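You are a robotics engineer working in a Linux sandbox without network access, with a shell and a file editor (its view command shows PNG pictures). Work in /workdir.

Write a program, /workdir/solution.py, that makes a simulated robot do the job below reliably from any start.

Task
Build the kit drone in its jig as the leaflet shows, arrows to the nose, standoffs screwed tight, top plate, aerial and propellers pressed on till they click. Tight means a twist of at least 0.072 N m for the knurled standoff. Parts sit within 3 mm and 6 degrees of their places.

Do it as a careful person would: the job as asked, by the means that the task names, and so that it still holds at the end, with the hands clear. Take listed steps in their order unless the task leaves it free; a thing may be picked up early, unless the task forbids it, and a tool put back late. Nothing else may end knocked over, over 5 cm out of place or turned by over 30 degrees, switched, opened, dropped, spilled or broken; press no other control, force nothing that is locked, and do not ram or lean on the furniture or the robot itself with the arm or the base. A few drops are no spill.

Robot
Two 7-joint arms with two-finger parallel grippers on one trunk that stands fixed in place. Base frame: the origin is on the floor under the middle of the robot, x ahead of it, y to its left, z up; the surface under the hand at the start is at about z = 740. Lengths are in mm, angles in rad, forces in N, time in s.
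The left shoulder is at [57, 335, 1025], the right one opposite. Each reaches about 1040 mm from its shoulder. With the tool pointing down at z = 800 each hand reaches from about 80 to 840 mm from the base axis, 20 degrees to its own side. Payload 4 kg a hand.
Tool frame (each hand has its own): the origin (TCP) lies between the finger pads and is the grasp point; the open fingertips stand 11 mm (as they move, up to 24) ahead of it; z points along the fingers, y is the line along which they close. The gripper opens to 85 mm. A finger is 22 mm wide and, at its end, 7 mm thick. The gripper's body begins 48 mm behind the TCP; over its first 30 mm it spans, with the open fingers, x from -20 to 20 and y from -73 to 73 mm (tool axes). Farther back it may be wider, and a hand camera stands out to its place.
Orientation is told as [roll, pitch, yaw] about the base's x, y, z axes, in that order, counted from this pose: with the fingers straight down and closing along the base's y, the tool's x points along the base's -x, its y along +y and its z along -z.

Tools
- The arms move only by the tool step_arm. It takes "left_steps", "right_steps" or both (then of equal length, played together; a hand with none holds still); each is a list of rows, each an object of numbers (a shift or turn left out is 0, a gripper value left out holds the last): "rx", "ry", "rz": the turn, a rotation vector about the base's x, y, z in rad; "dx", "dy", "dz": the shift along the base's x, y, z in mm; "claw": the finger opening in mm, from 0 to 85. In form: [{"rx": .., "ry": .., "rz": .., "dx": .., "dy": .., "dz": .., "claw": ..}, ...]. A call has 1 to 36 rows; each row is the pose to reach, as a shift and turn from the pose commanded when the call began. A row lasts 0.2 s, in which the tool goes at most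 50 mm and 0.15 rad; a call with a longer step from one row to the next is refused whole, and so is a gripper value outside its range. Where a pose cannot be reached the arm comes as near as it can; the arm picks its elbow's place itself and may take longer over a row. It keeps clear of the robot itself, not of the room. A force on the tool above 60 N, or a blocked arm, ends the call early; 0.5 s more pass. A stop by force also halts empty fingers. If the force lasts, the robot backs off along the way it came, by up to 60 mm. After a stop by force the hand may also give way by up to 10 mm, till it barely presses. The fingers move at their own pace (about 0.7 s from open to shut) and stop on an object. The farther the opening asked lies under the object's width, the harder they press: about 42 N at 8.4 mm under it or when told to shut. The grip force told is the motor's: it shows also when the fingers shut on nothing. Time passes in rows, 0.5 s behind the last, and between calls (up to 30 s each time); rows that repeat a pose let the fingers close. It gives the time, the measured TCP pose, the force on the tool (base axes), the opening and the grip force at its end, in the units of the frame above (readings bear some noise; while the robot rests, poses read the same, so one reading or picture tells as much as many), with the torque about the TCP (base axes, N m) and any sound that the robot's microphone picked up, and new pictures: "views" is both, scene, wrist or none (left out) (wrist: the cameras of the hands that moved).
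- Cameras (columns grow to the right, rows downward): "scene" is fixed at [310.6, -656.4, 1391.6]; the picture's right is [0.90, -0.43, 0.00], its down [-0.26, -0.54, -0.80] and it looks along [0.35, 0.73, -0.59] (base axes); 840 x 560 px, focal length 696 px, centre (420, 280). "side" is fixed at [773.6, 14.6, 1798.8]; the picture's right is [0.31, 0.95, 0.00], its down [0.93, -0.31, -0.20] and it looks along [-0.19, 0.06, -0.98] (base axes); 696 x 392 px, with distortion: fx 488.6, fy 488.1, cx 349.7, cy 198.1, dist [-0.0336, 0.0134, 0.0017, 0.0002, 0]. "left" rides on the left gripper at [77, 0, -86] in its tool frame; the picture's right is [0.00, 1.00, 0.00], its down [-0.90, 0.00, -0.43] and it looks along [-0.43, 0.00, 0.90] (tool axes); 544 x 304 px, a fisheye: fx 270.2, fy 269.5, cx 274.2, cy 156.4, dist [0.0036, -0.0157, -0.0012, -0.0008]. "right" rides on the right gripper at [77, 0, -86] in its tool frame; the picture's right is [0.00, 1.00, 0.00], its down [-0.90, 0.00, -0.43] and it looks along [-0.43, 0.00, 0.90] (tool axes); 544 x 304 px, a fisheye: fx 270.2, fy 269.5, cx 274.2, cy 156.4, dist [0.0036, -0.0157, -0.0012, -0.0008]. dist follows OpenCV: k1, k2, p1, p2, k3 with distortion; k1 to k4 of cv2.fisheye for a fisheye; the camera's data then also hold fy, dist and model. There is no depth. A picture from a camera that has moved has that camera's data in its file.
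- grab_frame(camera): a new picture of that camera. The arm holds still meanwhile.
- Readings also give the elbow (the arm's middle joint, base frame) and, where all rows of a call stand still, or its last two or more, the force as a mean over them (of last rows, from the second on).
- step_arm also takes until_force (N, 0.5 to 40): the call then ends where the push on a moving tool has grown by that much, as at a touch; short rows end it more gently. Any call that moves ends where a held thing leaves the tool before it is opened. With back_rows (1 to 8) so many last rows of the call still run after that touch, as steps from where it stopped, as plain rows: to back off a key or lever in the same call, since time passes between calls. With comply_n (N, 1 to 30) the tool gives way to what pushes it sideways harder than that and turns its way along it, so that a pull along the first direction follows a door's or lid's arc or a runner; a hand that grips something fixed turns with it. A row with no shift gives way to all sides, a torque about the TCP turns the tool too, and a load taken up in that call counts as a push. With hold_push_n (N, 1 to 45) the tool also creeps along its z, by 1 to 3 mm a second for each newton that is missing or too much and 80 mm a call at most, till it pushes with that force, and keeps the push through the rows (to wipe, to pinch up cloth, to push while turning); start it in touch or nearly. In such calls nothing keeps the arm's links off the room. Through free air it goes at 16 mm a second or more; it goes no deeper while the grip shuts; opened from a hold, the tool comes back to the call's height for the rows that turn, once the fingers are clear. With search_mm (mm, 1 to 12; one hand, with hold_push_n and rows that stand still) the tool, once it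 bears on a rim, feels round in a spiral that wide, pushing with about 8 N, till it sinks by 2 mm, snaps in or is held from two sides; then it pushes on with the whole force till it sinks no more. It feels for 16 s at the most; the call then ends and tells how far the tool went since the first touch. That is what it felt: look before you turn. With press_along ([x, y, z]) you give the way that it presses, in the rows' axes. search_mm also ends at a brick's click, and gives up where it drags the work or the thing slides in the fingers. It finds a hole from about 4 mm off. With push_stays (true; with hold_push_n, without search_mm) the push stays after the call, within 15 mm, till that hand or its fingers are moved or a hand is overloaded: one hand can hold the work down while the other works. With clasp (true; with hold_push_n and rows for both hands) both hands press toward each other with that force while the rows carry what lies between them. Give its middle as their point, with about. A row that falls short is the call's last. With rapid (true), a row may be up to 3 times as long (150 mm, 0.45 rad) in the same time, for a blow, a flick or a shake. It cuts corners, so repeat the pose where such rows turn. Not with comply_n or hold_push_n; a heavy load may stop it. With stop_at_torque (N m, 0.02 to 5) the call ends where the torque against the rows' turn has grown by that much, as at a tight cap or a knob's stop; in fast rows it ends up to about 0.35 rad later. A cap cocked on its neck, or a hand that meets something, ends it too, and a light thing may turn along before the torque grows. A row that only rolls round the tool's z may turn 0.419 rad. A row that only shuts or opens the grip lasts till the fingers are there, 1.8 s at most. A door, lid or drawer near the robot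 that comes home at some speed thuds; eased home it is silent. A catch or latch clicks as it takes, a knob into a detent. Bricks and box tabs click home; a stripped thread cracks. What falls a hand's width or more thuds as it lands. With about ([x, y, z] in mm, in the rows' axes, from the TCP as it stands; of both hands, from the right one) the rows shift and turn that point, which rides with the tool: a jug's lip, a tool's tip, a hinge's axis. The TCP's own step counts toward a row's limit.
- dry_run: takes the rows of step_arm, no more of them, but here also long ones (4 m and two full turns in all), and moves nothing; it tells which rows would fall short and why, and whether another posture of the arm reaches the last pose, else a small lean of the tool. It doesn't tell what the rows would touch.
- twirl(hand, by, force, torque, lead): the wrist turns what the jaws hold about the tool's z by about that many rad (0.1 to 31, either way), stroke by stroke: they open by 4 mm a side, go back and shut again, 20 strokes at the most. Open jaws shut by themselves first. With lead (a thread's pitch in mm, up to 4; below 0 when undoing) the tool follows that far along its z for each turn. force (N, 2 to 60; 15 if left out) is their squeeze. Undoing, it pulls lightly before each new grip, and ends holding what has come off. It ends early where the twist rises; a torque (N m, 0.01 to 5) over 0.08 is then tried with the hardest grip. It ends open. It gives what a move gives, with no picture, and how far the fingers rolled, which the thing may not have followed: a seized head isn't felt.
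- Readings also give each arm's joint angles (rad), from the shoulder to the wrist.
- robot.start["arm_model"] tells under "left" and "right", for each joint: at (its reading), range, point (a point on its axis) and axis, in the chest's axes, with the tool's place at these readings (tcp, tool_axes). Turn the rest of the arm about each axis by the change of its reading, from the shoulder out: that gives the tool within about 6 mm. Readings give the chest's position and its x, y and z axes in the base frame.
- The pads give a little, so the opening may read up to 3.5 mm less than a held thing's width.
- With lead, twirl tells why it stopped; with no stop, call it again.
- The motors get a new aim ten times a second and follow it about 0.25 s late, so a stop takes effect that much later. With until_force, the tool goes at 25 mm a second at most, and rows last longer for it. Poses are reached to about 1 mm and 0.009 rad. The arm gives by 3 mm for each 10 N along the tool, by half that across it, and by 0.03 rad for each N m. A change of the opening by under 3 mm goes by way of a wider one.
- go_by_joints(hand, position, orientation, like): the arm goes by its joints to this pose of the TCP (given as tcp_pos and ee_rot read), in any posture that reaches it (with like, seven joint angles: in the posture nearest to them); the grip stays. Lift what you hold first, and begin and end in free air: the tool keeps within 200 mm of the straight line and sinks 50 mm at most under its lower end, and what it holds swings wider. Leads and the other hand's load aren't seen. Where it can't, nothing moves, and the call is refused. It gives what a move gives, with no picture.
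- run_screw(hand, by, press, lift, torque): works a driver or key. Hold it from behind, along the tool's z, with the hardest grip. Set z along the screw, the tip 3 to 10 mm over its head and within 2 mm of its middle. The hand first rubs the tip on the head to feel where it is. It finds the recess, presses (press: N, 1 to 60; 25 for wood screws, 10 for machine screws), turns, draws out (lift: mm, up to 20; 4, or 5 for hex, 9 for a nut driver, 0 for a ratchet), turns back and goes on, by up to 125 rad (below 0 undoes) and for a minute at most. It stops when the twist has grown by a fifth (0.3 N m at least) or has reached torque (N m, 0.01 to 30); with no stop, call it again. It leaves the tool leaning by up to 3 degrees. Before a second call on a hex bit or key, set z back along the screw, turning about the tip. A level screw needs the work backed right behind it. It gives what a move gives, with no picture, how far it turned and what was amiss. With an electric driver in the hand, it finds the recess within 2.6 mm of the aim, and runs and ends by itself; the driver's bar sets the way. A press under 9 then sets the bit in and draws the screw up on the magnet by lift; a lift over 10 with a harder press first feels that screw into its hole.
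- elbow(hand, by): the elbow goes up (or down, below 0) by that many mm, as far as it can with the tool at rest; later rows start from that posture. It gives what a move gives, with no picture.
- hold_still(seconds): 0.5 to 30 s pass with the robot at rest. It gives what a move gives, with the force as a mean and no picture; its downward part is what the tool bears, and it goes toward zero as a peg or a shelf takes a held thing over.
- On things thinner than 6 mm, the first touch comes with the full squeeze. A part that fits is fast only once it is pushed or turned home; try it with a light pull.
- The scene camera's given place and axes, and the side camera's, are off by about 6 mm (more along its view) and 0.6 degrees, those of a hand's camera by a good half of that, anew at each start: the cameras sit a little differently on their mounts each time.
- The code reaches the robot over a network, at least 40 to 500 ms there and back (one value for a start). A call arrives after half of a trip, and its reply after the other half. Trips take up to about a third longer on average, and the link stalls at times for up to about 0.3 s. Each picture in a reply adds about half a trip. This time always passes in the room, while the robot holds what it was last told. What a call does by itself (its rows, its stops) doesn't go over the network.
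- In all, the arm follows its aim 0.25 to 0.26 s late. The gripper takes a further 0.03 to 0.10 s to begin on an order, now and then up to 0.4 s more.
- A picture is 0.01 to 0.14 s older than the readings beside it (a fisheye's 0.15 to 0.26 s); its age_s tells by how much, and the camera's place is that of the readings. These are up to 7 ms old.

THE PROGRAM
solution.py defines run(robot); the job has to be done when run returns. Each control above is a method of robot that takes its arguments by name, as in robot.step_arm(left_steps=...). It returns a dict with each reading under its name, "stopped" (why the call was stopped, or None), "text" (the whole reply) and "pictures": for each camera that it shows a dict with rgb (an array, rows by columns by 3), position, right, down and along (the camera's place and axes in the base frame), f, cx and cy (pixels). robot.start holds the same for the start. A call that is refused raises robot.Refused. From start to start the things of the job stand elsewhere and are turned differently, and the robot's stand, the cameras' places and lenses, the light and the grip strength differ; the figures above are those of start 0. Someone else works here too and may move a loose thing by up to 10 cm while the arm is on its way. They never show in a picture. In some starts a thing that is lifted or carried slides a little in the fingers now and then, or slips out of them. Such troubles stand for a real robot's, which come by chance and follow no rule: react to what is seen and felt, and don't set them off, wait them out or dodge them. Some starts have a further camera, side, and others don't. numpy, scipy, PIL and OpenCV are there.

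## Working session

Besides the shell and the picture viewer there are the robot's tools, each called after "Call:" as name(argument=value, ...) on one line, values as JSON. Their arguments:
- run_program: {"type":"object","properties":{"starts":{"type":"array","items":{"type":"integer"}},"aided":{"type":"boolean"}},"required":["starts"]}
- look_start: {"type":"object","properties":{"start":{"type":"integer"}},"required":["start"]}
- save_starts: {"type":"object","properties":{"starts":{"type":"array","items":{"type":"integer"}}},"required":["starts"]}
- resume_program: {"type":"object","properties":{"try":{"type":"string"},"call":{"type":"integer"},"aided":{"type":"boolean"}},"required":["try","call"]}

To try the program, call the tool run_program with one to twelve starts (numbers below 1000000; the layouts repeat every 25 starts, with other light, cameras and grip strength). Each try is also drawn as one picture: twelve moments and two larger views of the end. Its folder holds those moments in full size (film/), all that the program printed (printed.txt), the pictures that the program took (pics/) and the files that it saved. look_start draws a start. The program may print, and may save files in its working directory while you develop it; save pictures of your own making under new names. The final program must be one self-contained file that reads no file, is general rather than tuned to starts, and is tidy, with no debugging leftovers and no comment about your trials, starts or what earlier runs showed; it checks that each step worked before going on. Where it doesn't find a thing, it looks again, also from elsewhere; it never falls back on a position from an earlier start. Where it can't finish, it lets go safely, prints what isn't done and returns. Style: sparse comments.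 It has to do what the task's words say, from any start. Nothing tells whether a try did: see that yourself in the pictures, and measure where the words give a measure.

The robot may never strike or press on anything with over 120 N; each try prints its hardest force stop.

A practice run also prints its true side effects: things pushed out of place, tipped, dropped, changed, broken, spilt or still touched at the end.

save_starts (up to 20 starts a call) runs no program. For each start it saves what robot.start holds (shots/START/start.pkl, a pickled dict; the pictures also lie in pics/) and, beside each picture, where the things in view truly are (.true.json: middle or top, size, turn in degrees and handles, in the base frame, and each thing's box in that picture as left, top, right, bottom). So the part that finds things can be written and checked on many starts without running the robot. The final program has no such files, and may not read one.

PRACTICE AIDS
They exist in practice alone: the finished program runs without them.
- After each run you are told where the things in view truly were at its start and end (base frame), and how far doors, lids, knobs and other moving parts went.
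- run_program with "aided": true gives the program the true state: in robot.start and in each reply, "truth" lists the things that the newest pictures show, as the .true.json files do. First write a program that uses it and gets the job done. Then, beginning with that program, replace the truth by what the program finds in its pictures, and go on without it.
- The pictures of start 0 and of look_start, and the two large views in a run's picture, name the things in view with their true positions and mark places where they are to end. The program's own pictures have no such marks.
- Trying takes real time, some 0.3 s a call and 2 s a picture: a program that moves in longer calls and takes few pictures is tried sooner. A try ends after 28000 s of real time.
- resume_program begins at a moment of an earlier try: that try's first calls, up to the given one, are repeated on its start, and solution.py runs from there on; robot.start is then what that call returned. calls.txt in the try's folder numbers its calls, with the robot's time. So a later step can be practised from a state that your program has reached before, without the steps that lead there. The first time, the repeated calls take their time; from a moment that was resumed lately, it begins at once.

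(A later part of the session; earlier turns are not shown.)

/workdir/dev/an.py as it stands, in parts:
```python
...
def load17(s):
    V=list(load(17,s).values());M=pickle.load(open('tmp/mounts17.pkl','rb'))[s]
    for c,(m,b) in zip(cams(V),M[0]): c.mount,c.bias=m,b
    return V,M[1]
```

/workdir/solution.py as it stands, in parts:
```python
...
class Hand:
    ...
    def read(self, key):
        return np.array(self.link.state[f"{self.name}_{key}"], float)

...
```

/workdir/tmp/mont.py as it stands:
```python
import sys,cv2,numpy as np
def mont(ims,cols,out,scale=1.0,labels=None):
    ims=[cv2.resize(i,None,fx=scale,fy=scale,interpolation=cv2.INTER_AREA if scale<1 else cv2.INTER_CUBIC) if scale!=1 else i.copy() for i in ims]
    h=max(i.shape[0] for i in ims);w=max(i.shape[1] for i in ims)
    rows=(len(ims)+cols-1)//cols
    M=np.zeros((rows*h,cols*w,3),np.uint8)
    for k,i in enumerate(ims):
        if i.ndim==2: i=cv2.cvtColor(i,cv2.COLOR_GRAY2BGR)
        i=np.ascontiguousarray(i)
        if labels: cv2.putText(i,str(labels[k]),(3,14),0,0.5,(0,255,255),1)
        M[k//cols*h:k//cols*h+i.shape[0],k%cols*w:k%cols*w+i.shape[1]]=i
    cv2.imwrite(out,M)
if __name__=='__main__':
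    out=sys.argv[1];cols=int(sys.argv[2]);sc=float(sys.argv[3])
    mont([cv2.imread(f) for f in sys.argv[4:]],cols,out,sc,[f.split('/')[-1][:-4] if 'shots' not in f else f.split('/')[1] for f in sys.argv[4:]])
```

```bash
cd /workdir && cat src/d_view.py src/e_hand.py
```

```text
# ---------------------------------------------------------------- pictures

MOUNT = pose((76.85, 0, -86.05), turn((-0.3486, -0.3486, 1.5414)))
MAT_COLOUR = np.array([0.93, 1.075, 1.0], np.float32)
HUES = {YELLOW: (51, 9, 0.46), BLUE: (220, 16, 0.31), ORANGE: (22, 10, 0.46), PURPLE: (273, 24, 0.24),
        RED: (359, 11, 0.36), GREEN: (138, 22, 0.28), GOLD: (42, 15, 0.3)}
SHADE = np.array([3, 1, 2, 1, 3.5, 6, 5, 5, 4, 5, 3, 4, 2.5, 3, 3, 0])


def likeness(rgb):
    """How well each pixel (colour-balanced, the mat being 1 bright) agrees with each paint, 0 to 1."""
    rgb = rgb + np.float32(0.02)
    hue, sat, value = np.moveaxis(cv2.cvtColor(rgb, cv2.COLOR_RGB2HSV), -1, 0)
    red, green, blue = np.moveaxis(rgb, -1, 0) / value

    def tint(middle, width):
        return ramp(abs((hue - middle + 180) % 360 - 180), 1.5 * width, 0.7 * width)

    like = np.full((HAND + 1,) + hue.shape, 0.5, np.float32)
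    for paint, (middle, width, least) in HUES.items():
        like[paint] = tint(middle, width) * ramp(sat, 0.75 * least, 1.2 * least)
    like[MAT] = ramp(green - (red + blue) / 2, 0.04, 0.075) * ramp(green - red, 0.03, 0.08) * ramp(sat, 0.3, 0.22)
    like[WOOD] = tint(46, 17) * ramp(sat, 0.07, 0.15) * ramp(sat, 0.65, 0.52)
    like[STEEL] = plain = ramp(sat, 0.32, 0.2) * (1 - like[MAT]) * (1 - like[WOOD])
    like[WHITE] = plain * ramp(value, 0.35, 0.8)
    like[BLACK] = like[HAND] = np.maximum(plain * ramp(value, 1.0, 0.6), ramp(value, 0.33, 0.22))
    like[CARBON] = np.maximum(plain * ramp(value, 1.8, 1.2), like[BLACK])
    return like


class Camera:
    """What is learnt of a hand camera: its seat on the tool, the bias of its readings and its colour cast."""

    def __init__(self):
        self.mount, self.bias, self.mat = MOUNT, np.zeros(6), []

    def balance(self, rgb):
        few = np.ascontiguousarray(rgb[::4, ::4])
        hue, sat, value = np.moveaxis(cv2.cvtColor(few, cv2.COLOR_RGB2HSV), -1, 0)
        mat = few[(hue > 45) & (hue < 102) & (sat > 15) & (sat < 110) & (value > 50) & (value < 250)]
        if len(mat) > 800:
            self.mat.append(np.median(mat, 0))
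        self.gain = (MAT_COLOUR / np.median(self.mat or [135 * MAT_COLOUR], 0)).astype(np.float32)


class View:
    """One picture of a hand camera."""

    def __init__(self, picture, camera, opening):
        self.camera, self.opening = camera, opening
        axes = np.column_stack([picture[k] for k in ("right", "down", "along")])
        self.reading = pose(picture["position"], turn(rotvec(axes))) @ inverse(MOUNT)
        self.focal = np.array([picture["f"], picture["fy"]])
        self.centre = np.array([picture["cx"], picture["cy"]])
        self.lens = np.r_[np.asarray(picture["dist"])[::-1], 1]
        self.rgb = np.ascontiguousarray(picture["rgb"])
        self.size = np.array(self.rgb.shape[1::-1])
        camera.balance(self.rgb)

    @property
    def tool(self):
        return nudged(self.reading, self.camera.bias)

    @property
    def pose(self):
        return self.tool @ self.camera.mount

    @property
    def eye(self):
        return self.pose[:3, 3]

    def project(self, points):
        q = apply(inverse(self.pose), points)
        r = norm(q[..., :2]) + 1e-9
        angle = np.minimum(np.arctan2(r, q[..., 2]), 1.4)
        return q[..., :2] * (angle * np.polyval(self.lens, angle ** 2) / r)[..., None] * self.focal + self.centre

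    def rays(self, pixels):
        m = (pixels - self.centre) / self.focal
        angle = r = norm(m) + 1e-9
        for _ in range(5):
            angle = r / np.polyval(self.lens, np.minimum(angle, 1.4) ** 2)
        local = np.concatenate([m * (np.sin(angle) / r)[..., None], np.cos(angle)[..., None]], -1)
        return local @ self.pose[:3, :3].T

    def shows(self, pixels, margin=2):
        inside = ((pixels > margin) & (pixels < self.size - 1 - margin)).all(-1)
        return inside & (norm(pixels - self.centre) < 272 - margin)

    def colours(self, pixels, how=cv2.INTER_LINEAR):
        rgb = cv2.remap(self.rgb, pixels.astype(np.float32), None, how, borderMode=cv2.BORDER_REPLICATE)
        return np.minimum(rgb * self.camera.gain, 255 * self.camera.gain.min())

    def fingers(self):
        return finger_shape(round(self.opening)), self.tool


@functools.lru_cache(None)
def finger_shape(opening):
    return Shape(finger_solids(opening), 10)


# ---------------------------------------------------------------- fitting models to pictures

def visible_edges(view, shape, T, others=()):
    """Edge points of the shape that show in a view: place, pixel, normal, length and paint on both sides."""
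    eye = view.eye
    facing = np.einsum("nkj,nj->nk", shape.edge_faces, apply(inverse(T), eye) - shape.edge_at) > 0
    index = np.flatnonzero((facing[:, 0] != facing[:, 1]) | (facing[:, 0] & shape.crease))
    at = apply(T, shape.edge_at[index])
    pixel = view.project(at)
    keep = view.shows(pixel, 3)
    index, at, pixel = index[keep], at[keep], pixel[keep]
    along = (view.project(at + shape.edge_span[index] @ T[:3, :3].T * 0.1) - pixel) * 10
    normal = unit(along) @ [[0, 1], [-1, 0]]
    things = [(shape, T), view.fingers(), *others]
    keep = cast_all(things, eye, unit(at - eye))[0] > norm(at - eye) - 0.3
    index, at, pixel, along, normal = index[keep], at[keep], pixel[keep], along[keep], normal[keep]
    rays = view.rays(np.r_[pixel - 0.3 * normal, pixel + 0.3 * normal])
    depth, paint, face, _ = (v.reshape((2, len(at)) + v.shape[1:]) for v in cast_all(things, eye, rays))
    joined = (paint[0] == paint[1]) & (depth < norm(at - eye) + 3).all(0)
    keep = ~(joined & ((face[0] * face[1]).sum(1) > 0.75)) & (paint != ANY).any(0)
    weight = np.minimum(norm(along), 3) / 3 * np.where(paint[0] == paint[1], 0.4, 1)
    view.index = index[keep]  # DEV
    return at[keep], pixel[keep], normal[keep], weight[keep], paint[:, keep]


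class Edges:
    """The picture's edges found across each visible model edge, up to reach pixels away."""

    def __init__(self, view, shape, T, others, reach):
        at, pixel, normal, self.weight, paint = visible_edges(view, shape, T, others)
        self.at = at
        self.pixel, self.normal, self.index = pixel, normal, view.index  # DEV
        self.slope = np.stack([((view.project(at + 0.05 * a) - pixel) * normal).sum(1) * 20 for a in (X, Y, Z)], 1)
        self.found, self.strength = np.zeros((2, len(at), 4))
        if not len(at):
            return
        steps = np.arange(-reach - 2, reach + 2.1, 0.5)
        line = pixel[:, None] + normal[:, None] * steps[:, None]
        along = (normal @ [[0, 1], [-1, 0]])[:, None]
        colour = sum(view.colours(line + k * along, cv2.INTER_CUBIC) for k in (-1, 0, 1)) / 3
        linear = colour.clip(0) ** 1.5
        change = norm(linear[:, 4:-2] - linear[:, 2:-4])
        before, after = colour[:, 1:-7], colour[:, 7:-1]
        a, b, c = change[:, :-2], change[:, 1:-1], change[:, 2:]
        place = steps[4:-4] + 0.25 * (c - a) / np.maximum(2 * b - a - c, 1e-6)
        contrast = norm(colour[:, 5:-3] - colour[:, 3:-5]) / (norm(colour[:, 4:-4]) + 0.3)
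        like, rows = likeness(colour), np.arange(len(at))
        one, two = like[paint[0], rows], like[paint[1], rows]
        fits = one[:, 1:-7] - one[:, 7:-1] + two[:, 7:-1] - two[:, 1:-7]
        vivid = (paint >= YELLOW) & (paint < HAND)
        fits += vivid[0, :, None] * (one[:, 1:-7] - 0.5) + vivid[1, :, None] * (two[:, 7:-1] - 0.5)
        lighter = np.clip((SHADE[paint[1]] - SHADE[paint[0]]) / 4, -0.5, 0.5)
        fits += lighter[:, None] * np.sign((after - before).sum(-1))
        strength = ((b > a) & (b >= c)) * ramp(contrast, 0.015, 0.11) * (0.1 + 0.9 * ramp(fits, -0.8, 0.5))
        best = np.argsort(-strength * (1 + 0.2 * contrast), 1)[:, :4]
        self.strength = np.take_along_axis(strength, best, 1)
        self.found = np.where(self.strength > 0, np.take_along_axis(place, best, 1), 0)

    def jacobian(self, about):
        return np.c_[self.slope, np.cross(self.at - about, self.slope)]


def settle(edges, J, prior, pull, widths):
    """The step that lays model edges on picture edges, by soft assignment in narrowing windows."""
    found, strength, weight = (np.concatenate([getattr(e, k) for e in edges]) for k in ("found", "strength", "weight"))
    step = np.zeros(J.shape[1])
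    for width in widths:
        for _ in range(3):
            vote = strength * np.exp(-0.5 * ((found - (J @ step)[:, None]) / width) ** 2)
            total = vote.sum(1)
            aim = (vote * found).sum(1) / (total + 1e-9)
            w = weight * total / (total + 0.25) / width ** 2
            H = J.T @ (J * w[:, None]) + prior
            step = np.linalg.solve(H, J.T @ (w * aim) + prior @ pull)
    vote = strength * np.exp(-0.5 * ((found - (J @ step)[:, None]) / 0.7) ** 2)
    return step, (weight * vote.max(1)).sum() / (weight.sum() + 3)


RESTING = (20, 20, 0.05, 1e-3, 1e-3, 0.5)
LOOSE = (5, 5, 5, 0.2, 0.2, 0.2)


def fit(views, shape, T, spread=RESTING, others=(), reaches=(6, 3, 2), axes=np.eye(3)):
    """Refines a pose; spread is how far it may be off along and about the axes. Gives pose and support."""
    frame = np.kron(np.eye(2), axes)
    prior, guess, support = frame @ np.diag(np.array(spread, float) ** -2) @ frame.T, T, 0.0
    for reach in reaches:
        edges = [Edges(view, shape, T, others, reach) for view in views]
        J = np.concatenate([e.jacobian(T[:3, 3]) for e in edges])
        step, support = settle(edges, J, prior, offset(T, guess), (reach / 2, reach / 3, reach / 4))
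        T = nudged(T, step)
    return T, support


def calibrate(cameras, views, shape, T):
    """Fits a fixed thing's pose and the cameras' mounts and biases together. Gives pose and support."""
    each = np.repeat([4, 0.008, 0.5, 0.001], 3).tolist()
    prior, guess = np.diag(np.r_[20, 20, 2, 1e-4, 1e-4, 0.2, each * len(cameras)] ** -2.0), T
    for reach in (22, 14, 8, 4, 2, 2):
        edges, rows = [Edges(view, shape, T, (), reach) for view in views], []
        for e, view in zip(edges, views):
            own = np.c_[e.jacobian(view.eye) @ np.kron(np.eye(2), view.tool[:3, :3]), e.jacobian(view.tool[:3, 3])]
            rows.append(np.c_[e.jacobian(T[:3, 3]), np.kron([view.camera is c for c in cameras], -own)])
        pull = np.concatenate([offset(T, guess)] + [np.r_[offset(c.mount, MOUNT), -c.bias] for c in cameras])
        step, support = settle(edges, np.concatenate(rows), 8 * prior, pull, (reach / 2, reach / 3, reach / 4))
        T = nudged(T, step[:6])
        for camera, change in zip(cameras, step[6:].reshape(-1, 12)):
            camera.mount, camera.bias = nudged(camera.mount, change[:6]), camera.bias + change[6:]
    return T, support


# ---------------------------------------------------------------- the arms

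DOWN = np.diag([-1.0, 1, -1])
UPPER_ARM, FOREARM, WRIST = 420.8, 314.4, 309.5


class Setback(Exception):
    """A step did not work out; the caller may try it again."""


def aim(at, yaw, lean=(0, 0, 0)):
    return pose(at, turn(lean) @ turn(Z * yaw) @ DOWN)


def lean_and_yaw(T):
    lean = unit(np.cross(-Z, T[:3, 2])) * np.arccos(np.clip(-T[2, 2], -1, 1))
    return lean, heading(turn(-lean) @ T[:3, :3] @ DOWN)


def nearest_turn(angle, to):
    return to + (angle - to + np.pi) % (2 * np.pi) - np.pi


class Link:
    """The robot with its newest readings."""

    def __init__(self, robot):
        self.robot, self.state = robot, dict(robot.start)

    def call(self, control, **arguments):
        reply = getattr(self.robot, control)(**arguments)
        self.state.update(reply)
        trace(control, arguments, reply)  # DEV
        return reply


class Hand:
    def __init__(self, link, name):
        self.link, self.name = link, name
        self.side = 1 if name == "left" else -1
        self.shoulder = np.array(link.state["chest position"]) + (60, 330 * self.side, 0)
        self.camera, self.biases = Camera(), []
        self.order, self.doubt = self.tool, 1.0

    def read(self, key):
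        return np.array(self.link.state[f"{self.name}_{key}"], float)

    @property
    def opening(self):
        return float(np.clip(self.read("opening"), 0, 85))

    @property
    def reading(self):
        return pose(self.read("tcp_pos"), Rotation.from_euler("xyz", self.read("ee_rot")).as_matrix() @ DOWN)

    @property
    def tool(self):
        return nudged(self.reading, np.mean(self.biases or [0], 0) + self.camera.bias)

    def look(self):
        self.link.call("hold_still", seconds=0.5)
        picture = self.link.call("grab_frame", camera=self.name)["pictures"][self.name]
        view = View(picture, self.camera, self.opening)
        self.biases.append(offset(self.reading, view.reading))
        keep(view, picture, self)  # DEV
        return view

    def posture(self, T):
        """With the elbow up: shoulder-to-wrist distance, bend of the wrist, and its roll from the stop."""
        span = T[:3, 3] - WRIST * T[:3, 2] - self.shoulder
        reach, out = norm(span), unit(span)
        d = min(reach, UPPER_ARM + FOREARM)
        along = min((UPPER_ARM ** 2 - FOREARM ** 2 + d ** 2) / (2 * d), UPPER_ARM)
        forearm = unit(span - out * along - unit(Z - out * out[2]) * np.sqrt(UPPER_ARM ** 2 - along ** 2))
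        hinge = np.cross(forearm, T[:3, 2])
        roll = np.arctan2(-hinge @ T[:3, 0], hinge @ T[:3, 1]) % (2 * np.pi)
        return reach, np.arccos(np.clip(forearm @ T[:3, 2], -1, 1)), roll

    def strain(self, T):
        """How awkward a tool pose is: 0 for easy, infinite for out of reach."""
        reach, bend, roll = self.posture(T)
        if not (265 < reach < 727 and 0.2 < bend < 1.97):
            return np.inf
        return float(ramp(reach, 670, 727) ** 2 + ramp(reach, 340, 265) + ramp(bend, 1.8, 1.97)
                     + ramp(abs(roll - np.pi), np.pi - 0.4, np.pi))

    def eased(self, T, about):
        """The tool pose, leaned about a point toward the shoulder as far as the reach asks for."""
        axis = unit(np.cross(Z, self.shoulder - about))
        poses = [pose(about, turn(axis * angle)) @ pose(-about) @ T for angle in np.arange(0, 0.9, 0.05)]
        return next((P for P in poses if self.posture(P)[0] < 705), poses[-1])

    def rolled(self, T, roll):
        return T @ pose(rot=turn(Z * (self.posture(T)[2] - roll)))

    @property
    def roll(self):
        return nearest_turn(self.posture(self.order)[2], np.pi - self.side * self.read("joint angles")[6])

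    def play(self, poses, claw=None, **options):
        """Runs through tool poses, one a row."""
        start = self.order
        rows = [dict(zip(("dx", "dy", "dz", "rx", "ry", "rz"), offset(start, T).tolist())) for T in poses]
        if claw is not None:
            rows[0]["claw"] = float(np.clip(claw, 0, 85))
        reply = self.link.call("step_arm", **{f"{self.name}_steps": rows}, **options)
        way = offset(start, poses[-1])
        if not reply["stopped"]:
            self.order = poses[-1]
            if way.any():
                self.follow(0.03 + (norm(way[:3]) / 120) ** 2 + norm(way[3:]) ** 2)
        elif "row's line" in reply["stopped"] and norm(way[3:]) < 0.05:
            share = offset(start, self.tool)[:3] @ way[:3] / (way[:3] @ way[:3] + 1e-9)
            self.order = nudged(start, way * np.r_[[share] * 3, [np.clip(share, 0, 1)] * 3])
        else:
            self.follow()
        return reply

    def follow(self, drift=100.0):
        """Rows count from the commanded pose; the tool scatters round it, so it is tracked with a filter."""
        miss = offset(self.order, self.tool)
        if drift < 10 and norm(self.read("contact_force")) > 2.5:
            return
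        self.doubt += drift + (norm(miss[:3]) > 2.5 or norm(miss[3:]) > 0.02) * 10
        gain = self.doubt / (self.doubt + 0.3)
        self.doubt *= 1 - gain
        self.order = nudged(self.order, gain * miss)

    def path(self, goal, stride=40, swing=0.14):
        """Tool poses on the way to a goal, turning the way that keeps the wrist off its stop."""
        start = self.order
        (lean0, yaw0), (lean1, yaw1) = lean_and_yaw(start), lean_and_yaw(goal)
        shift, twist = goal[:3, 3] - start[:3, 3], nearest_turn(yaw1 - yaw0, 0)

        def between(count):
            return [aim(start[:3, 3] + shift * s, yaw0 + twist * s, lean0 + (lean1 - lean0) * s)
                    for s in np.arange(1, count + 1) / count]

        rolls = np.unwrap([self.roll] + [self.posture(T)[2] for T in between(8)])
        if abs(rolls[-1] - np.pi) > np.pi + 0.4 * (abs(rolls[-1] - rolls[0]) < 0.4):
            twist -= 2 * np.pi * np.sign(rolls[-1] - np.pi)
        return between(int(max(norm(shift) / stride, (norm(lean1 - lean0) + abs(twist)) / swing)) + 1)

    def move(self, goal, claw=None, stride=40, **options):
        poses = self.path(goal, stride)
        for first in range(0, len(poses), 36):
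            reply = self.play(poses[first:first + 36], None if first else claw, **options)
            if reply["stopped"]:
                break
        return reply

    def near(self, goal, shift, angle):
        miss = offset(self.tool, goal)
        return norm(miss[:3]) < shift and norm(miss[3:]) < angle

    def grip(self, opening):
        return self.play([self.order] * 2, opening)
```

```bash
cd /workdir && cat dev/hooks.py dev/an.py dev/exp_base.py; cat tmp/mos.py; ls runs | tail -20
```

```text
# ---- DEV hooks
import pickle, time, os
np.set_printoptions(suppress=True, precision=2, linewidth=170)
DEV = dict(n=0, t=0, pics=0, log=open('trace.txt', 'w', buffering=1), t0=time.time())
def trace(control, a, r):
    DEV['n'] += 1
    DEV['t'] = r.get('t', DEV['t'])
    h = a.get('hand') or a.get('camera') or ('left' if 'left_steps' in a else 'right')
    std = ('t:', 'left_', 'right_', 'chest', 'left joints', 'right joints', 'taken')
    extra = ' | '.join(l for l in r['text'].split('\n') if not l.startswith(std))
    rows = a.get(h + '_steps', [])
    s = f"{DEV['n']} t={DEV['t']} {control} {h} n={len(rows)} { {k: v for k, v in a.items() if not k.endswith('steps') and k not in ('hand', 'camera')} }"
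    if rows: s += f" d={np.array([rows[-1].get(k, 0) for k in ('dx', 'dy', 'dz')])} claw={rows[0].get('claw')}"
    if h + '_tcp_pos' in r: s += f" p={r[h + '_tcp_pos']} r={r[h + '_ee_rot']} F={r[h + '_contact_force']} M={r[h + '_torque']} o={r[h + '_opening']} g={r[h + '_gripper_force']}" + (f" q={r[h + '_joint angles']}" if len(rows) > 4 else '')
    DEV['last'] = s + ' ' + extra
    print(DEV['last'], file=DEV['log'])
def keep(view, picture, hand):
    view.n = DEV['n']
    p = dict(picture, hand=hand.name, n=DEV['n'], opening=hand.opening, truth=hand.link.state.get('truth'), cal=(hand.camera.mount, hand.camera.bias), tag=DEV.get('tag'))
    p['rgb'] = cv2.imencode('.png', p['rgb'])[1]
    with open('views.pkl', 'ab') as f: pickle.dump(p, f)
def note(*a):
    print('#', *a, file=DEV['log'])
def show(T):
    return f"{T[:3, 3]} yaw={np.degrees(heading(T)):.1f} tilt={np.degrees(np.arccos(np.clip(T[2, 2], -1, 1))):.1f}"
import pickle,sys,time,glob,os
os.chdir('/workdir');sys.path.insert(0,'/workdir/tmp')
from mont import mont
for f in sorted(glob.glob('src/*.py')): exec(compile(open(f).read(),f,'exec'))
np.set_printoptions(suppress=True,precision=2,linewidth=170)
rad=np.radians;DEG=np.array([1,1,1,57.3,57.3,57.3])
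def note(*a): print('#',*a)
def show(T): return f"{T[:3, 3]} yaw={np.degrees(heading(T)):.1f} tilt={np.degrees(np.arccos(np.clip(T[2, 2], -1, 1))):.1f}"
def load(run,start='*'):
    V={};cams={h:Camera() for h in HANDS}
    with open(glob.glob(f'/workdir/runs/{run:03d}_start{start}/views.pkl')[0],'rb') as f:
        while True:
            try: p=pickle.load(f)
            except EOFError: break
            p['rgb']=cv2.imdecode(p['rgb'],1);c=cams[p['hand']];c.mount,c.bias=p.get('cal',(c.mount,c.bias))
            v=View(p,c,p['opening']);v.hand=p['hand'];v.p=p;v.n=p['n'];V[v.n]=v
    return V
def draw(v,shape,T,others=(),size=380,pad=12,gam=.75):
    e=Edges(v,shape,T,others,2)
    uv=v.project(apply(T,shape.corners)).clip(-20,v.size+20);lo=uv.min(0)-pad;hi=uv.max(0)+pad;s=size/(hi-lo).max();lo=(lo+hi)/2-size/s/2
    im=cv2.warpAffine(v.rgb[...,::-1],np.array([[s,0,-lo[0]*s],[0,s,-lo[1]*s]]),(size,size),flags=cv2.INTER_CUBIC)
    im=(255*(im/255.)**gam).astype(np.uint8)
    ok=(e.strength*np.exp(-.5*(e.found/.7)**2)).max(1) if len(e.at) else []
    for p,o in zip(e.pixel,ok): cv2.circle(im,tuple(((p-lo)*s*8).astype(int)),6,(0,255,0) if o>.3 else (255,0,255),-1,cv2.LINE_AA,3)
    cv2.putText(im,str(v.n),(3,14),0,.5,(0,255,255))
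    return im
def raw(V,ns,cols=3,out='tmp/a.png',sc=1): mont([V[n].rgb[...,::-1] for n in ns],cols,out,sc,ns)
S17=(102,103,105,109,110,114,115,116,117,122,123,124)
def truths(V):
    TR={}
    for v in V:
        for t in v.p['truth'] or []:
            if not any(n==t['name'] and norm(np.array(c)-t['centre'])<3 for n,c in TR): TR[(t['name'],tuple(t['centre']))]=t
    return TR
def truejig(V): return [flat(c[0]-160,c[1]+235,750,np.pi) for n,c in truths(V) if 'aerial' in n][0]
def truepose(t):
    n=t['name'];c=np.array(t['centre']);z=t['foot_top_z'][0];y=rad(t['yaw'])
    if 'arm' in n: return flat(*c[:2],z,y)@pose(X*-41)
    if 'prop' in n: return pose(c,turn(Z*y)@turn(X*rad(t['tilt'])))@pose(Z*-5)
    return flat(*c[:2],z,y-np.pi/2)@pose(X*{'bottom plate':3,'top plate':-8,'flight camera':-4}.get(n,0))
_SH={}
def trueshapes(n):
    if not _SH: _SH.update({'bottom plate':[Shape(bottom_solids())],'motor arm':[Shape(arm_solids(c)) for c in(BLUE,ORANGE)],'motor board':[Shape(board_solids(GREEN))],'flight controller':[Shape(board_solids(RED))],'flight camera':[Shape(camera_solids())],'knurled standoff':[Shape(standoff_solids())],'top plate':[Shape(top_solids())],'plug-in aerial':[Shape(aerial_solids())],'push-on propeller':[Shape(propeller_solids(c)) for c in(BLUE,ORANGE)]})
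    return _SH[n]

def cams(V): return [next(v.camera for v in V if v.hand==h) for h in HANDS]
def load17(s):
    V=list(load(17,s).values());M=pickle.load(open('tmp/mounts17.pkl','rb'))[s]
    for c,(m,b) in zip(cams(V),M[0]): c.mount,c.bias=m,b
    return V,M[1]

def say(*a): print(*a); note(*a)
def last(): print(DEV['last'])
def setup(robot):
    L=Link(robot)
    L.mounts['left']=nudged(MOUNT,np.array([-3.516,-0.778,7.2,2.555e-3,-0.985e-3,-6.066e-3]))
    L.mounts['right']=nudged(MOUNT,np.array([0.419,2.961,3.272,-2.669e-3,4.522e-3,-5.411e-3]))
    l,r=Hand(L,'left'),Hand(L,'right')
    l.biases=[-np.array([.4,.2,-.2,.8e-3,1.2e-3,.3e-3])]*9;r.biases=[-np.array([-.35,.7,-.15,.85e-3,1.1e-3,-.6e-3])]*9
    l.order,r.order=l.tool,r.tool
    return L,l,r
JIG=flat(611,70,750,np.pi);rad=np.radians
def truth(L,name=''):
    for t in L.state.get('truth') or []:
        c=apply(inverse(JIG),t['centre'])
        if name in t['name'] and abs(c[:2]).max()<110: print('   T',t['name'],c,t['yaw'],t['tilt'],t['foot_top_z'],{k:v for k,v in t.items() if k not in('name','centre','yaw','tilt','foot_top_z','size','box')})
def grasp(x,y,ztip,w,yaw,pitch=0):
    R=turn(Z*yaw)@DOWN@turn(Y*pitch)
    return pose(np.array([x,y,ztip+11*abs(np.sin(pitch))])-R[:,2]*fingertip(w),R)
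def pick(h,shape,T,G,w,wide=14,squeeze=9,lift=70):
    h.move(raised(T@G,60),claw=w+wide)
    v=h.look();T,s=fit([v],shape,T,reaches=(4,2,2));print('pick',show(T),s)
    h.move(raised(T@G,4),stride=20);h.home_in(T@G);print('at',offset(T@G,h.tool))
    h.grip(w-squeeze);print('grip',h.opening,h.read('gripper_force'))
    v=h.look();T1,s=fit([v],shape,T,LOOSE,reaches=(4,2,2));print('gripped',show(T1),s)
    H=inverse(v.tool)@T1
    h.move(raised(h.tool,lift),stride=15)
    return H
def inhand(h,shape,H):
    v=h.look();T1,s=fit([v],shape,v.tool@H,LOOSE,reaches=(4,2,2));H1=inverse(v.tool)@T1
    print('inhand',offset(H,H1)*[1,1,1,57,57,57],s);return H1
def put(h,H,goal,above,wide,force=6,deeper=1.5):
    G=goal@inverse(H)
    h.move(raised(G,above),stride=15);h.home_in(raised(G,above));print('over',offset(raised(G,above),h.tool)*[1,1,1,57,57,57])
    h.move(raised(G,-deeper),stride=1.2,until_force=force);last();print('down',offset(G,h.tool)*[1,1,1,57,57,57])
    if wide:
        h.grip(h.opening+wide);h.move(raised(h.tool,70),stride=15)
def yaw_for_roll(h,at,roll):
    ys=np.linspace(-np.pi,np.pi,360,endpoint=False)
    return ys[np.argmin([abs(h.posture(aim(at,y))[2]-roll) for y in ys])]
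def brief(): 
    s=DEV['last'];print(s.split(' n=')[0],s[s.find(' p='):s.find(' r=')],s[s.find(' F='):s.find(' M=')],s[s.find(' o='):].split('q=')[0],s.split(']')[-1][-170:] if 'q=' in s else '')
def screw(L,h,foot):
    at=foot+Z*(14+fingertip(12))
    h.move(aim(at,yaw_for_roll(h,at,2*np.pi-.5)),claw=20);h.home_in(aim(at,yaw_for_roll(h,at,2*np.pi-.5)))
    for k in range(9):
        z=h.order[:3,2]
        rows=[dict(claw=8.5)]+[dict(zip(('rx','ry','rz'),(z*.405*i).tolist())) for i in range(1,14)]
        s=L.call('step_arm',**{h.name+'_steps':rows},stop_at_torque=.04)
        if s['stopped']: print('stroke',k);brief();h.follow();break
        rows=[dict(claw=19)]+[dict(zip(('rx','ry','rz'),(-z*.405*i).tolist())) for i in range(1,14)]
        L.call('step_arm',**{h.name+'_steps':rows})
    s=L.call('twirl',hand=h.name,by=10,force=20,torque=.11,lead=0.8);brief();h.follow()
    h.move(raised(h.tool,60))
def pick2(h,T,G,w,wide=10,squeeze=9,lift=90):
    h.move(raised(T@G,60),claw=w+wide);h.look()
    h.move(raised(T@G,4),stride=20);h.home_in(T@G)
    h.grip(w-squeeze);print('grip',h.opening,h.read('gripper_force'))
    H=inverse(h.tool)@T;H[1,3]=inverse(G)[1,3]
    h.move(raised(h.tool,lift),stride=15);h.look()
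    return H
def put2(h,H,goal,above,wide,force=6,deeper=1.5):
    G=goal@inverse(H)
    h.move(raised(G,65));h.move(raised(G,above),stride=15);h.home_in(raised(G,above));h.look()
    h.move(raised(G,-deeper),stride=1.2,until_force=force);brief();print('down',offset(G,h.tool)[:3])
    if wide:
        h.grip(h.opening+wide);h.move(raised(h.tool,70),stride=15);h.look()
def press(L,h,at,yaw,op,lean=(0,0,0),forces=(10,20,30,40)):
    T=aim(at,yaw,lean)@pose(-Z*fingertip(op))
    h.move(raised(T,25));h.move(raised(T,4),claw=op);h.home_in(raised(T,4))
    for f in forces:
        h.move(raised(T,-18),stride=1.5,until_force=f);brief();print('  z',offset(T,h.tool)[2])
    h.move(raised(T,40));h.look()
def push(L,h,most=35):
    xy=h.tool[:2,3].copy()
    for i in range(16):
        F=h.read('contact_force');d=xy-h.tool[:2,3]+.3*F[:2]*(norm(F[:2])>1.5)-unit(xy-h.shoulder[:2])*.6*(F[2]>2)
        s=L.call('step_arm',**{h.name+'_steps':[dict(dx=d[0],dy=d[1],dz=-3)]})
        print('  ',h.tool[:3,3]-np.r_[xy,0],h.read('contact_force'),s.get('heard'))
        if s.get('heard') or h.read('contact_force')[2]>most: break
    s=L.call('step_arm',**{h.name+'_steps':[dict(dz=h.read('contact_force')[2]*.6,**dict(zip(('dx','dy'),unit(xy-h.shoulder[:2])*h.read('contact_force')[2]*.2)))]})
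    print('  back',h.tool[:3,3]-np.r_[xy,0],h.read('contact_force'));h.follow()
exec(open('/workdir/dev/an.py').read())
def mosaic(V,lo,hi,st,z):
    g=np.stack(np.meshgrid(np.arange(lo[0],hi[0],st),np.arange(lo[1],hi[1],st),[z],indexing='ij'),-1)[:,:,0];acc=0;W=1e-9
    for v in V:
        p=v.project(g);r=unit(g-v.eye);f=v.fingers()
        w=v.shows(p,3)*r[...,2]**30*np.isinf(f[0].cast(f[1],v.eye,r.reshape(-1,3))[0]).reshape(g.shape[:2])
        acc=acc+v.colours(p)*w[...,None];W=W+w
    return (acc/W[...,None]*140).clip(0,255).astype(np.uint8)[...,::-1]
V,J=load17(122);c=J[:2,3]+(0,-240)
a=mosaic([v for v in V if v.p['tag'][0]=='part' and 'prop' in v.p['tag'][1] or v.p['tag']=='survey'],c-(130,110),c+(120,110),.4,746)
n=[v for v in load17(103)[0] if v.p['tag'][0]=='part' and 'prop' in v.p['tag'][1]]+[v for v in load17(109)[0] if v.p['tag'][0]=='part' and 'prop' in v.p['tag'][1]]
b=np.vstack([np.hstack([n[i].rgb,n[i+2].rgb]) for i in(1,5)])[...,::-1]
cv2.imwrite('tmp/a.png',np.hstack([a[:608],b]))
014_start0
015_start0
016_start0
016_start1
016_start2
016_start3
016_start4
016_start5
017_start102
017_start103
017_start105
017_start109
017_start110
017_start114
017_start115
017_start116
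017_start117
017_start122
017_start123
017_start124
```

View /workdir/start0/pics/000_scene.png

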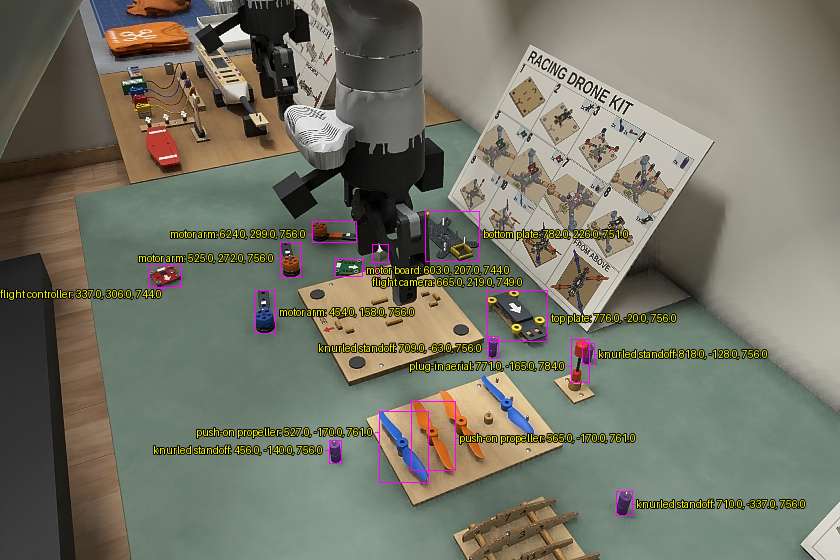

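```bash
cd /workdir && tail -60 solution.py && cat tmp/mont.py && python3 - <<'E'
exec(open('/workdir/dev/an.py').read())
V,J=load17(103)
S=[v for v in V if v.p['tag']=='survey']
print(len(V),len(S))
mont([v.rgb[...,::-1] for v in S],3,'tmp/a.png',1,[v.n for v in S])
E
```

```text
    def near(self, goal, shift, angle):
        miss = offset(self.tool, goal)
        return norm(miss[:3]) < shift and norm(miss[3:]) < angle

    def grip(self, opening):
        return self.play([self.order] * 2, opening)


# ---- DEV hooks
import pickle, time, os
np.set_printoptions(suppress=True, precision=2, linewidth=170)
DEV = dict(n=0, t=0, pics=0, log=open('trace.txt', 'w', buffering=1), t0=time.time())
def trace(control, a, r):
    DEV['n'] += 1
    DEV['t'] = r.get('t', DEV['t'])
    h = a.get('hand') or a.get('camera') or ('left' if 'left_steps' in a else 'right')
    std = ('t:', 'left_', 'right_', 'chest', 'left joints', 'right joints', 'taken')
    extra = ' | '.join(l for l in r['text'].split('\n') if not l.startswith(std))
    rows = a.get(h + '_steps', [])
    s = f"{DEV['n']} t={DEV['t']} {control} {h} n={len(rows)} { {k: v for k, v in a.items() if not k.endswith('steps') and k not in ('hand', 'camera')} }"
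    if rows: s += f" d={np.array([rows[-1].get(k, 0) for k in ('dx', 'dy', 'dz')])} claw={rows[0].get('claw')}"
    if h + '_tcp_pos' in r: s += f" p={r[h + '_tcp_pos']} r={r[h + '_ee_rot']} F={r[h + '_contact_force']} M={r[h + '_torque']} o={r[h + '_opening']} g={r[h + '_gripper_force']}" + (f" q={r[h + '_joint angles']}" if len(rows) > 4 else '')
    DEV['last'] = s + ' ' + extra
    print(DEV['last'], file=DEV['log'])
def keep(view, picture, hand):
    view.n = DEV['n']
    p = dict(picture, hand=hand.name, n=DEV['n'], opening=hand.opening, truth=hand.link.state.get('truth'), mounts=dict(hand.link.mounts), tag=DEV.get('tag'))
    p['rgb'] = cv2.imencode('.png', p['rgb'])[1]
    with open('views.pkl', 'ab') as f: pickle.dump(p, f)
def note(*a):
    print('#', *a, file=DEV['log'])
def show(T):
    return f"{T[:3, 3]} yaw={np.degrees(heading(T)):.1f} tilt={np.degrees(np.arccos(np.clip(T[2, 2], -1, 1))):.1f}"
def run(robot):
    L=Link(robot);hs=[Hand(L,n) for n in HANDS];TR={}
    def look(h,tag):
        DEV['tag']=tag;h.look()
        for t in L.state.get('truth') or []: TR[(t['name'],tuple(t['centre']))]=t
    park=lambda h:aim((300,h.side*470,960),0)
    for h in hs: h.move(park(h),85)
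    for h in hs:
        for x,y in ((360,370),(560,370),(760,370),(760,120),(560,120),(360,120)):
            h.move(h.eased(aim((x,y*h.side,905),0),np.array([x,y*h.side,740.])));look(h,'survey')
        h.move(park(h))
    jig=[np.array([c[0]-160,c[1]+235,750.]) for n,c in TR if 'aerial' in n][0]
    rng=np.random.default_rng(0)
    for h in hs:
        for k in range(7):
            T=aim(jig,0,unit(np.cross(Z,h.shoulder-jig))*(.5 if k%2==0 else 0))
            back=pose((-25,0,-(55 if k%2 else 150 if k%4==0 or k==6 else 90)))
            T=h.eased(h.rolled(T,.7+k*.81)@back,jig)
            h.move(T);look(h,'cal')
        for (n,c),t in list(TR.items()):
            if (c[1]>0)!=(h.side>0): continue
            c=np.array([c[0],c[1],t['foot_top_z'][1]]);roll=np.clip(h.roll+rng.uniform(-1,1),1.3,5)
            for k,(d,dr) in enumerate(((125,0),(65,.7))):
                T=h.eased(h.rolled(aim(c,0),roll+dr)@pose((-20*(1-k),0,-d)),c)
                h.move(T,40);look(h,('part',n,t['centre']))
            h.move(raised(T,60))
        h.move(park(h))
import sys,cv2,numpy as np
def mont(ims,cols,out,scale=1.0,labels=None):
    ims=[cv2.resize(i,None,fx=scale,fy=scale,interpolation=cv2.INTER_AREA if scale<1 else cv2.INTER_CUBIC) if scale!=1 else i.copy() for i in ims]
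    h=max(i.shape[0] for i in ims);w=max(i.shape[1] for i in ims)
    rows=(len(ims)+cols-1)//cols
    M=np.zeros((rows*h,cols*w,3),np.uint8)
    for k,i in enumerate(ims):
        if i.ndim==2: i=cv2.cvtColor(i,cv2.COLOR_GRAY2BGR)
        i=np.ascontiguousarray(i)
        if labels: cv2.putText(i,str(labels[k]),(3,14),0,0.5,(0,255,255),1)
        M[k//cols*h:k//cols*h+i.shape[0],k%cols*w:k%cols*w+i.shape[1]]=i
    cv2.imwrite(out,M)
if __name__=='__main__':
    out=sys.argv[1];cols=int(sys.argv[2]);sc=float(sys.argv[3])
    mont([cv2.imread(f) for f in sys.argv[4:]],cols,out,sc,[f.split('/')[-1][:-4] if 'shots' not in f else f.split('/')[1] for f in sys.argv[4:]])
58 12
```

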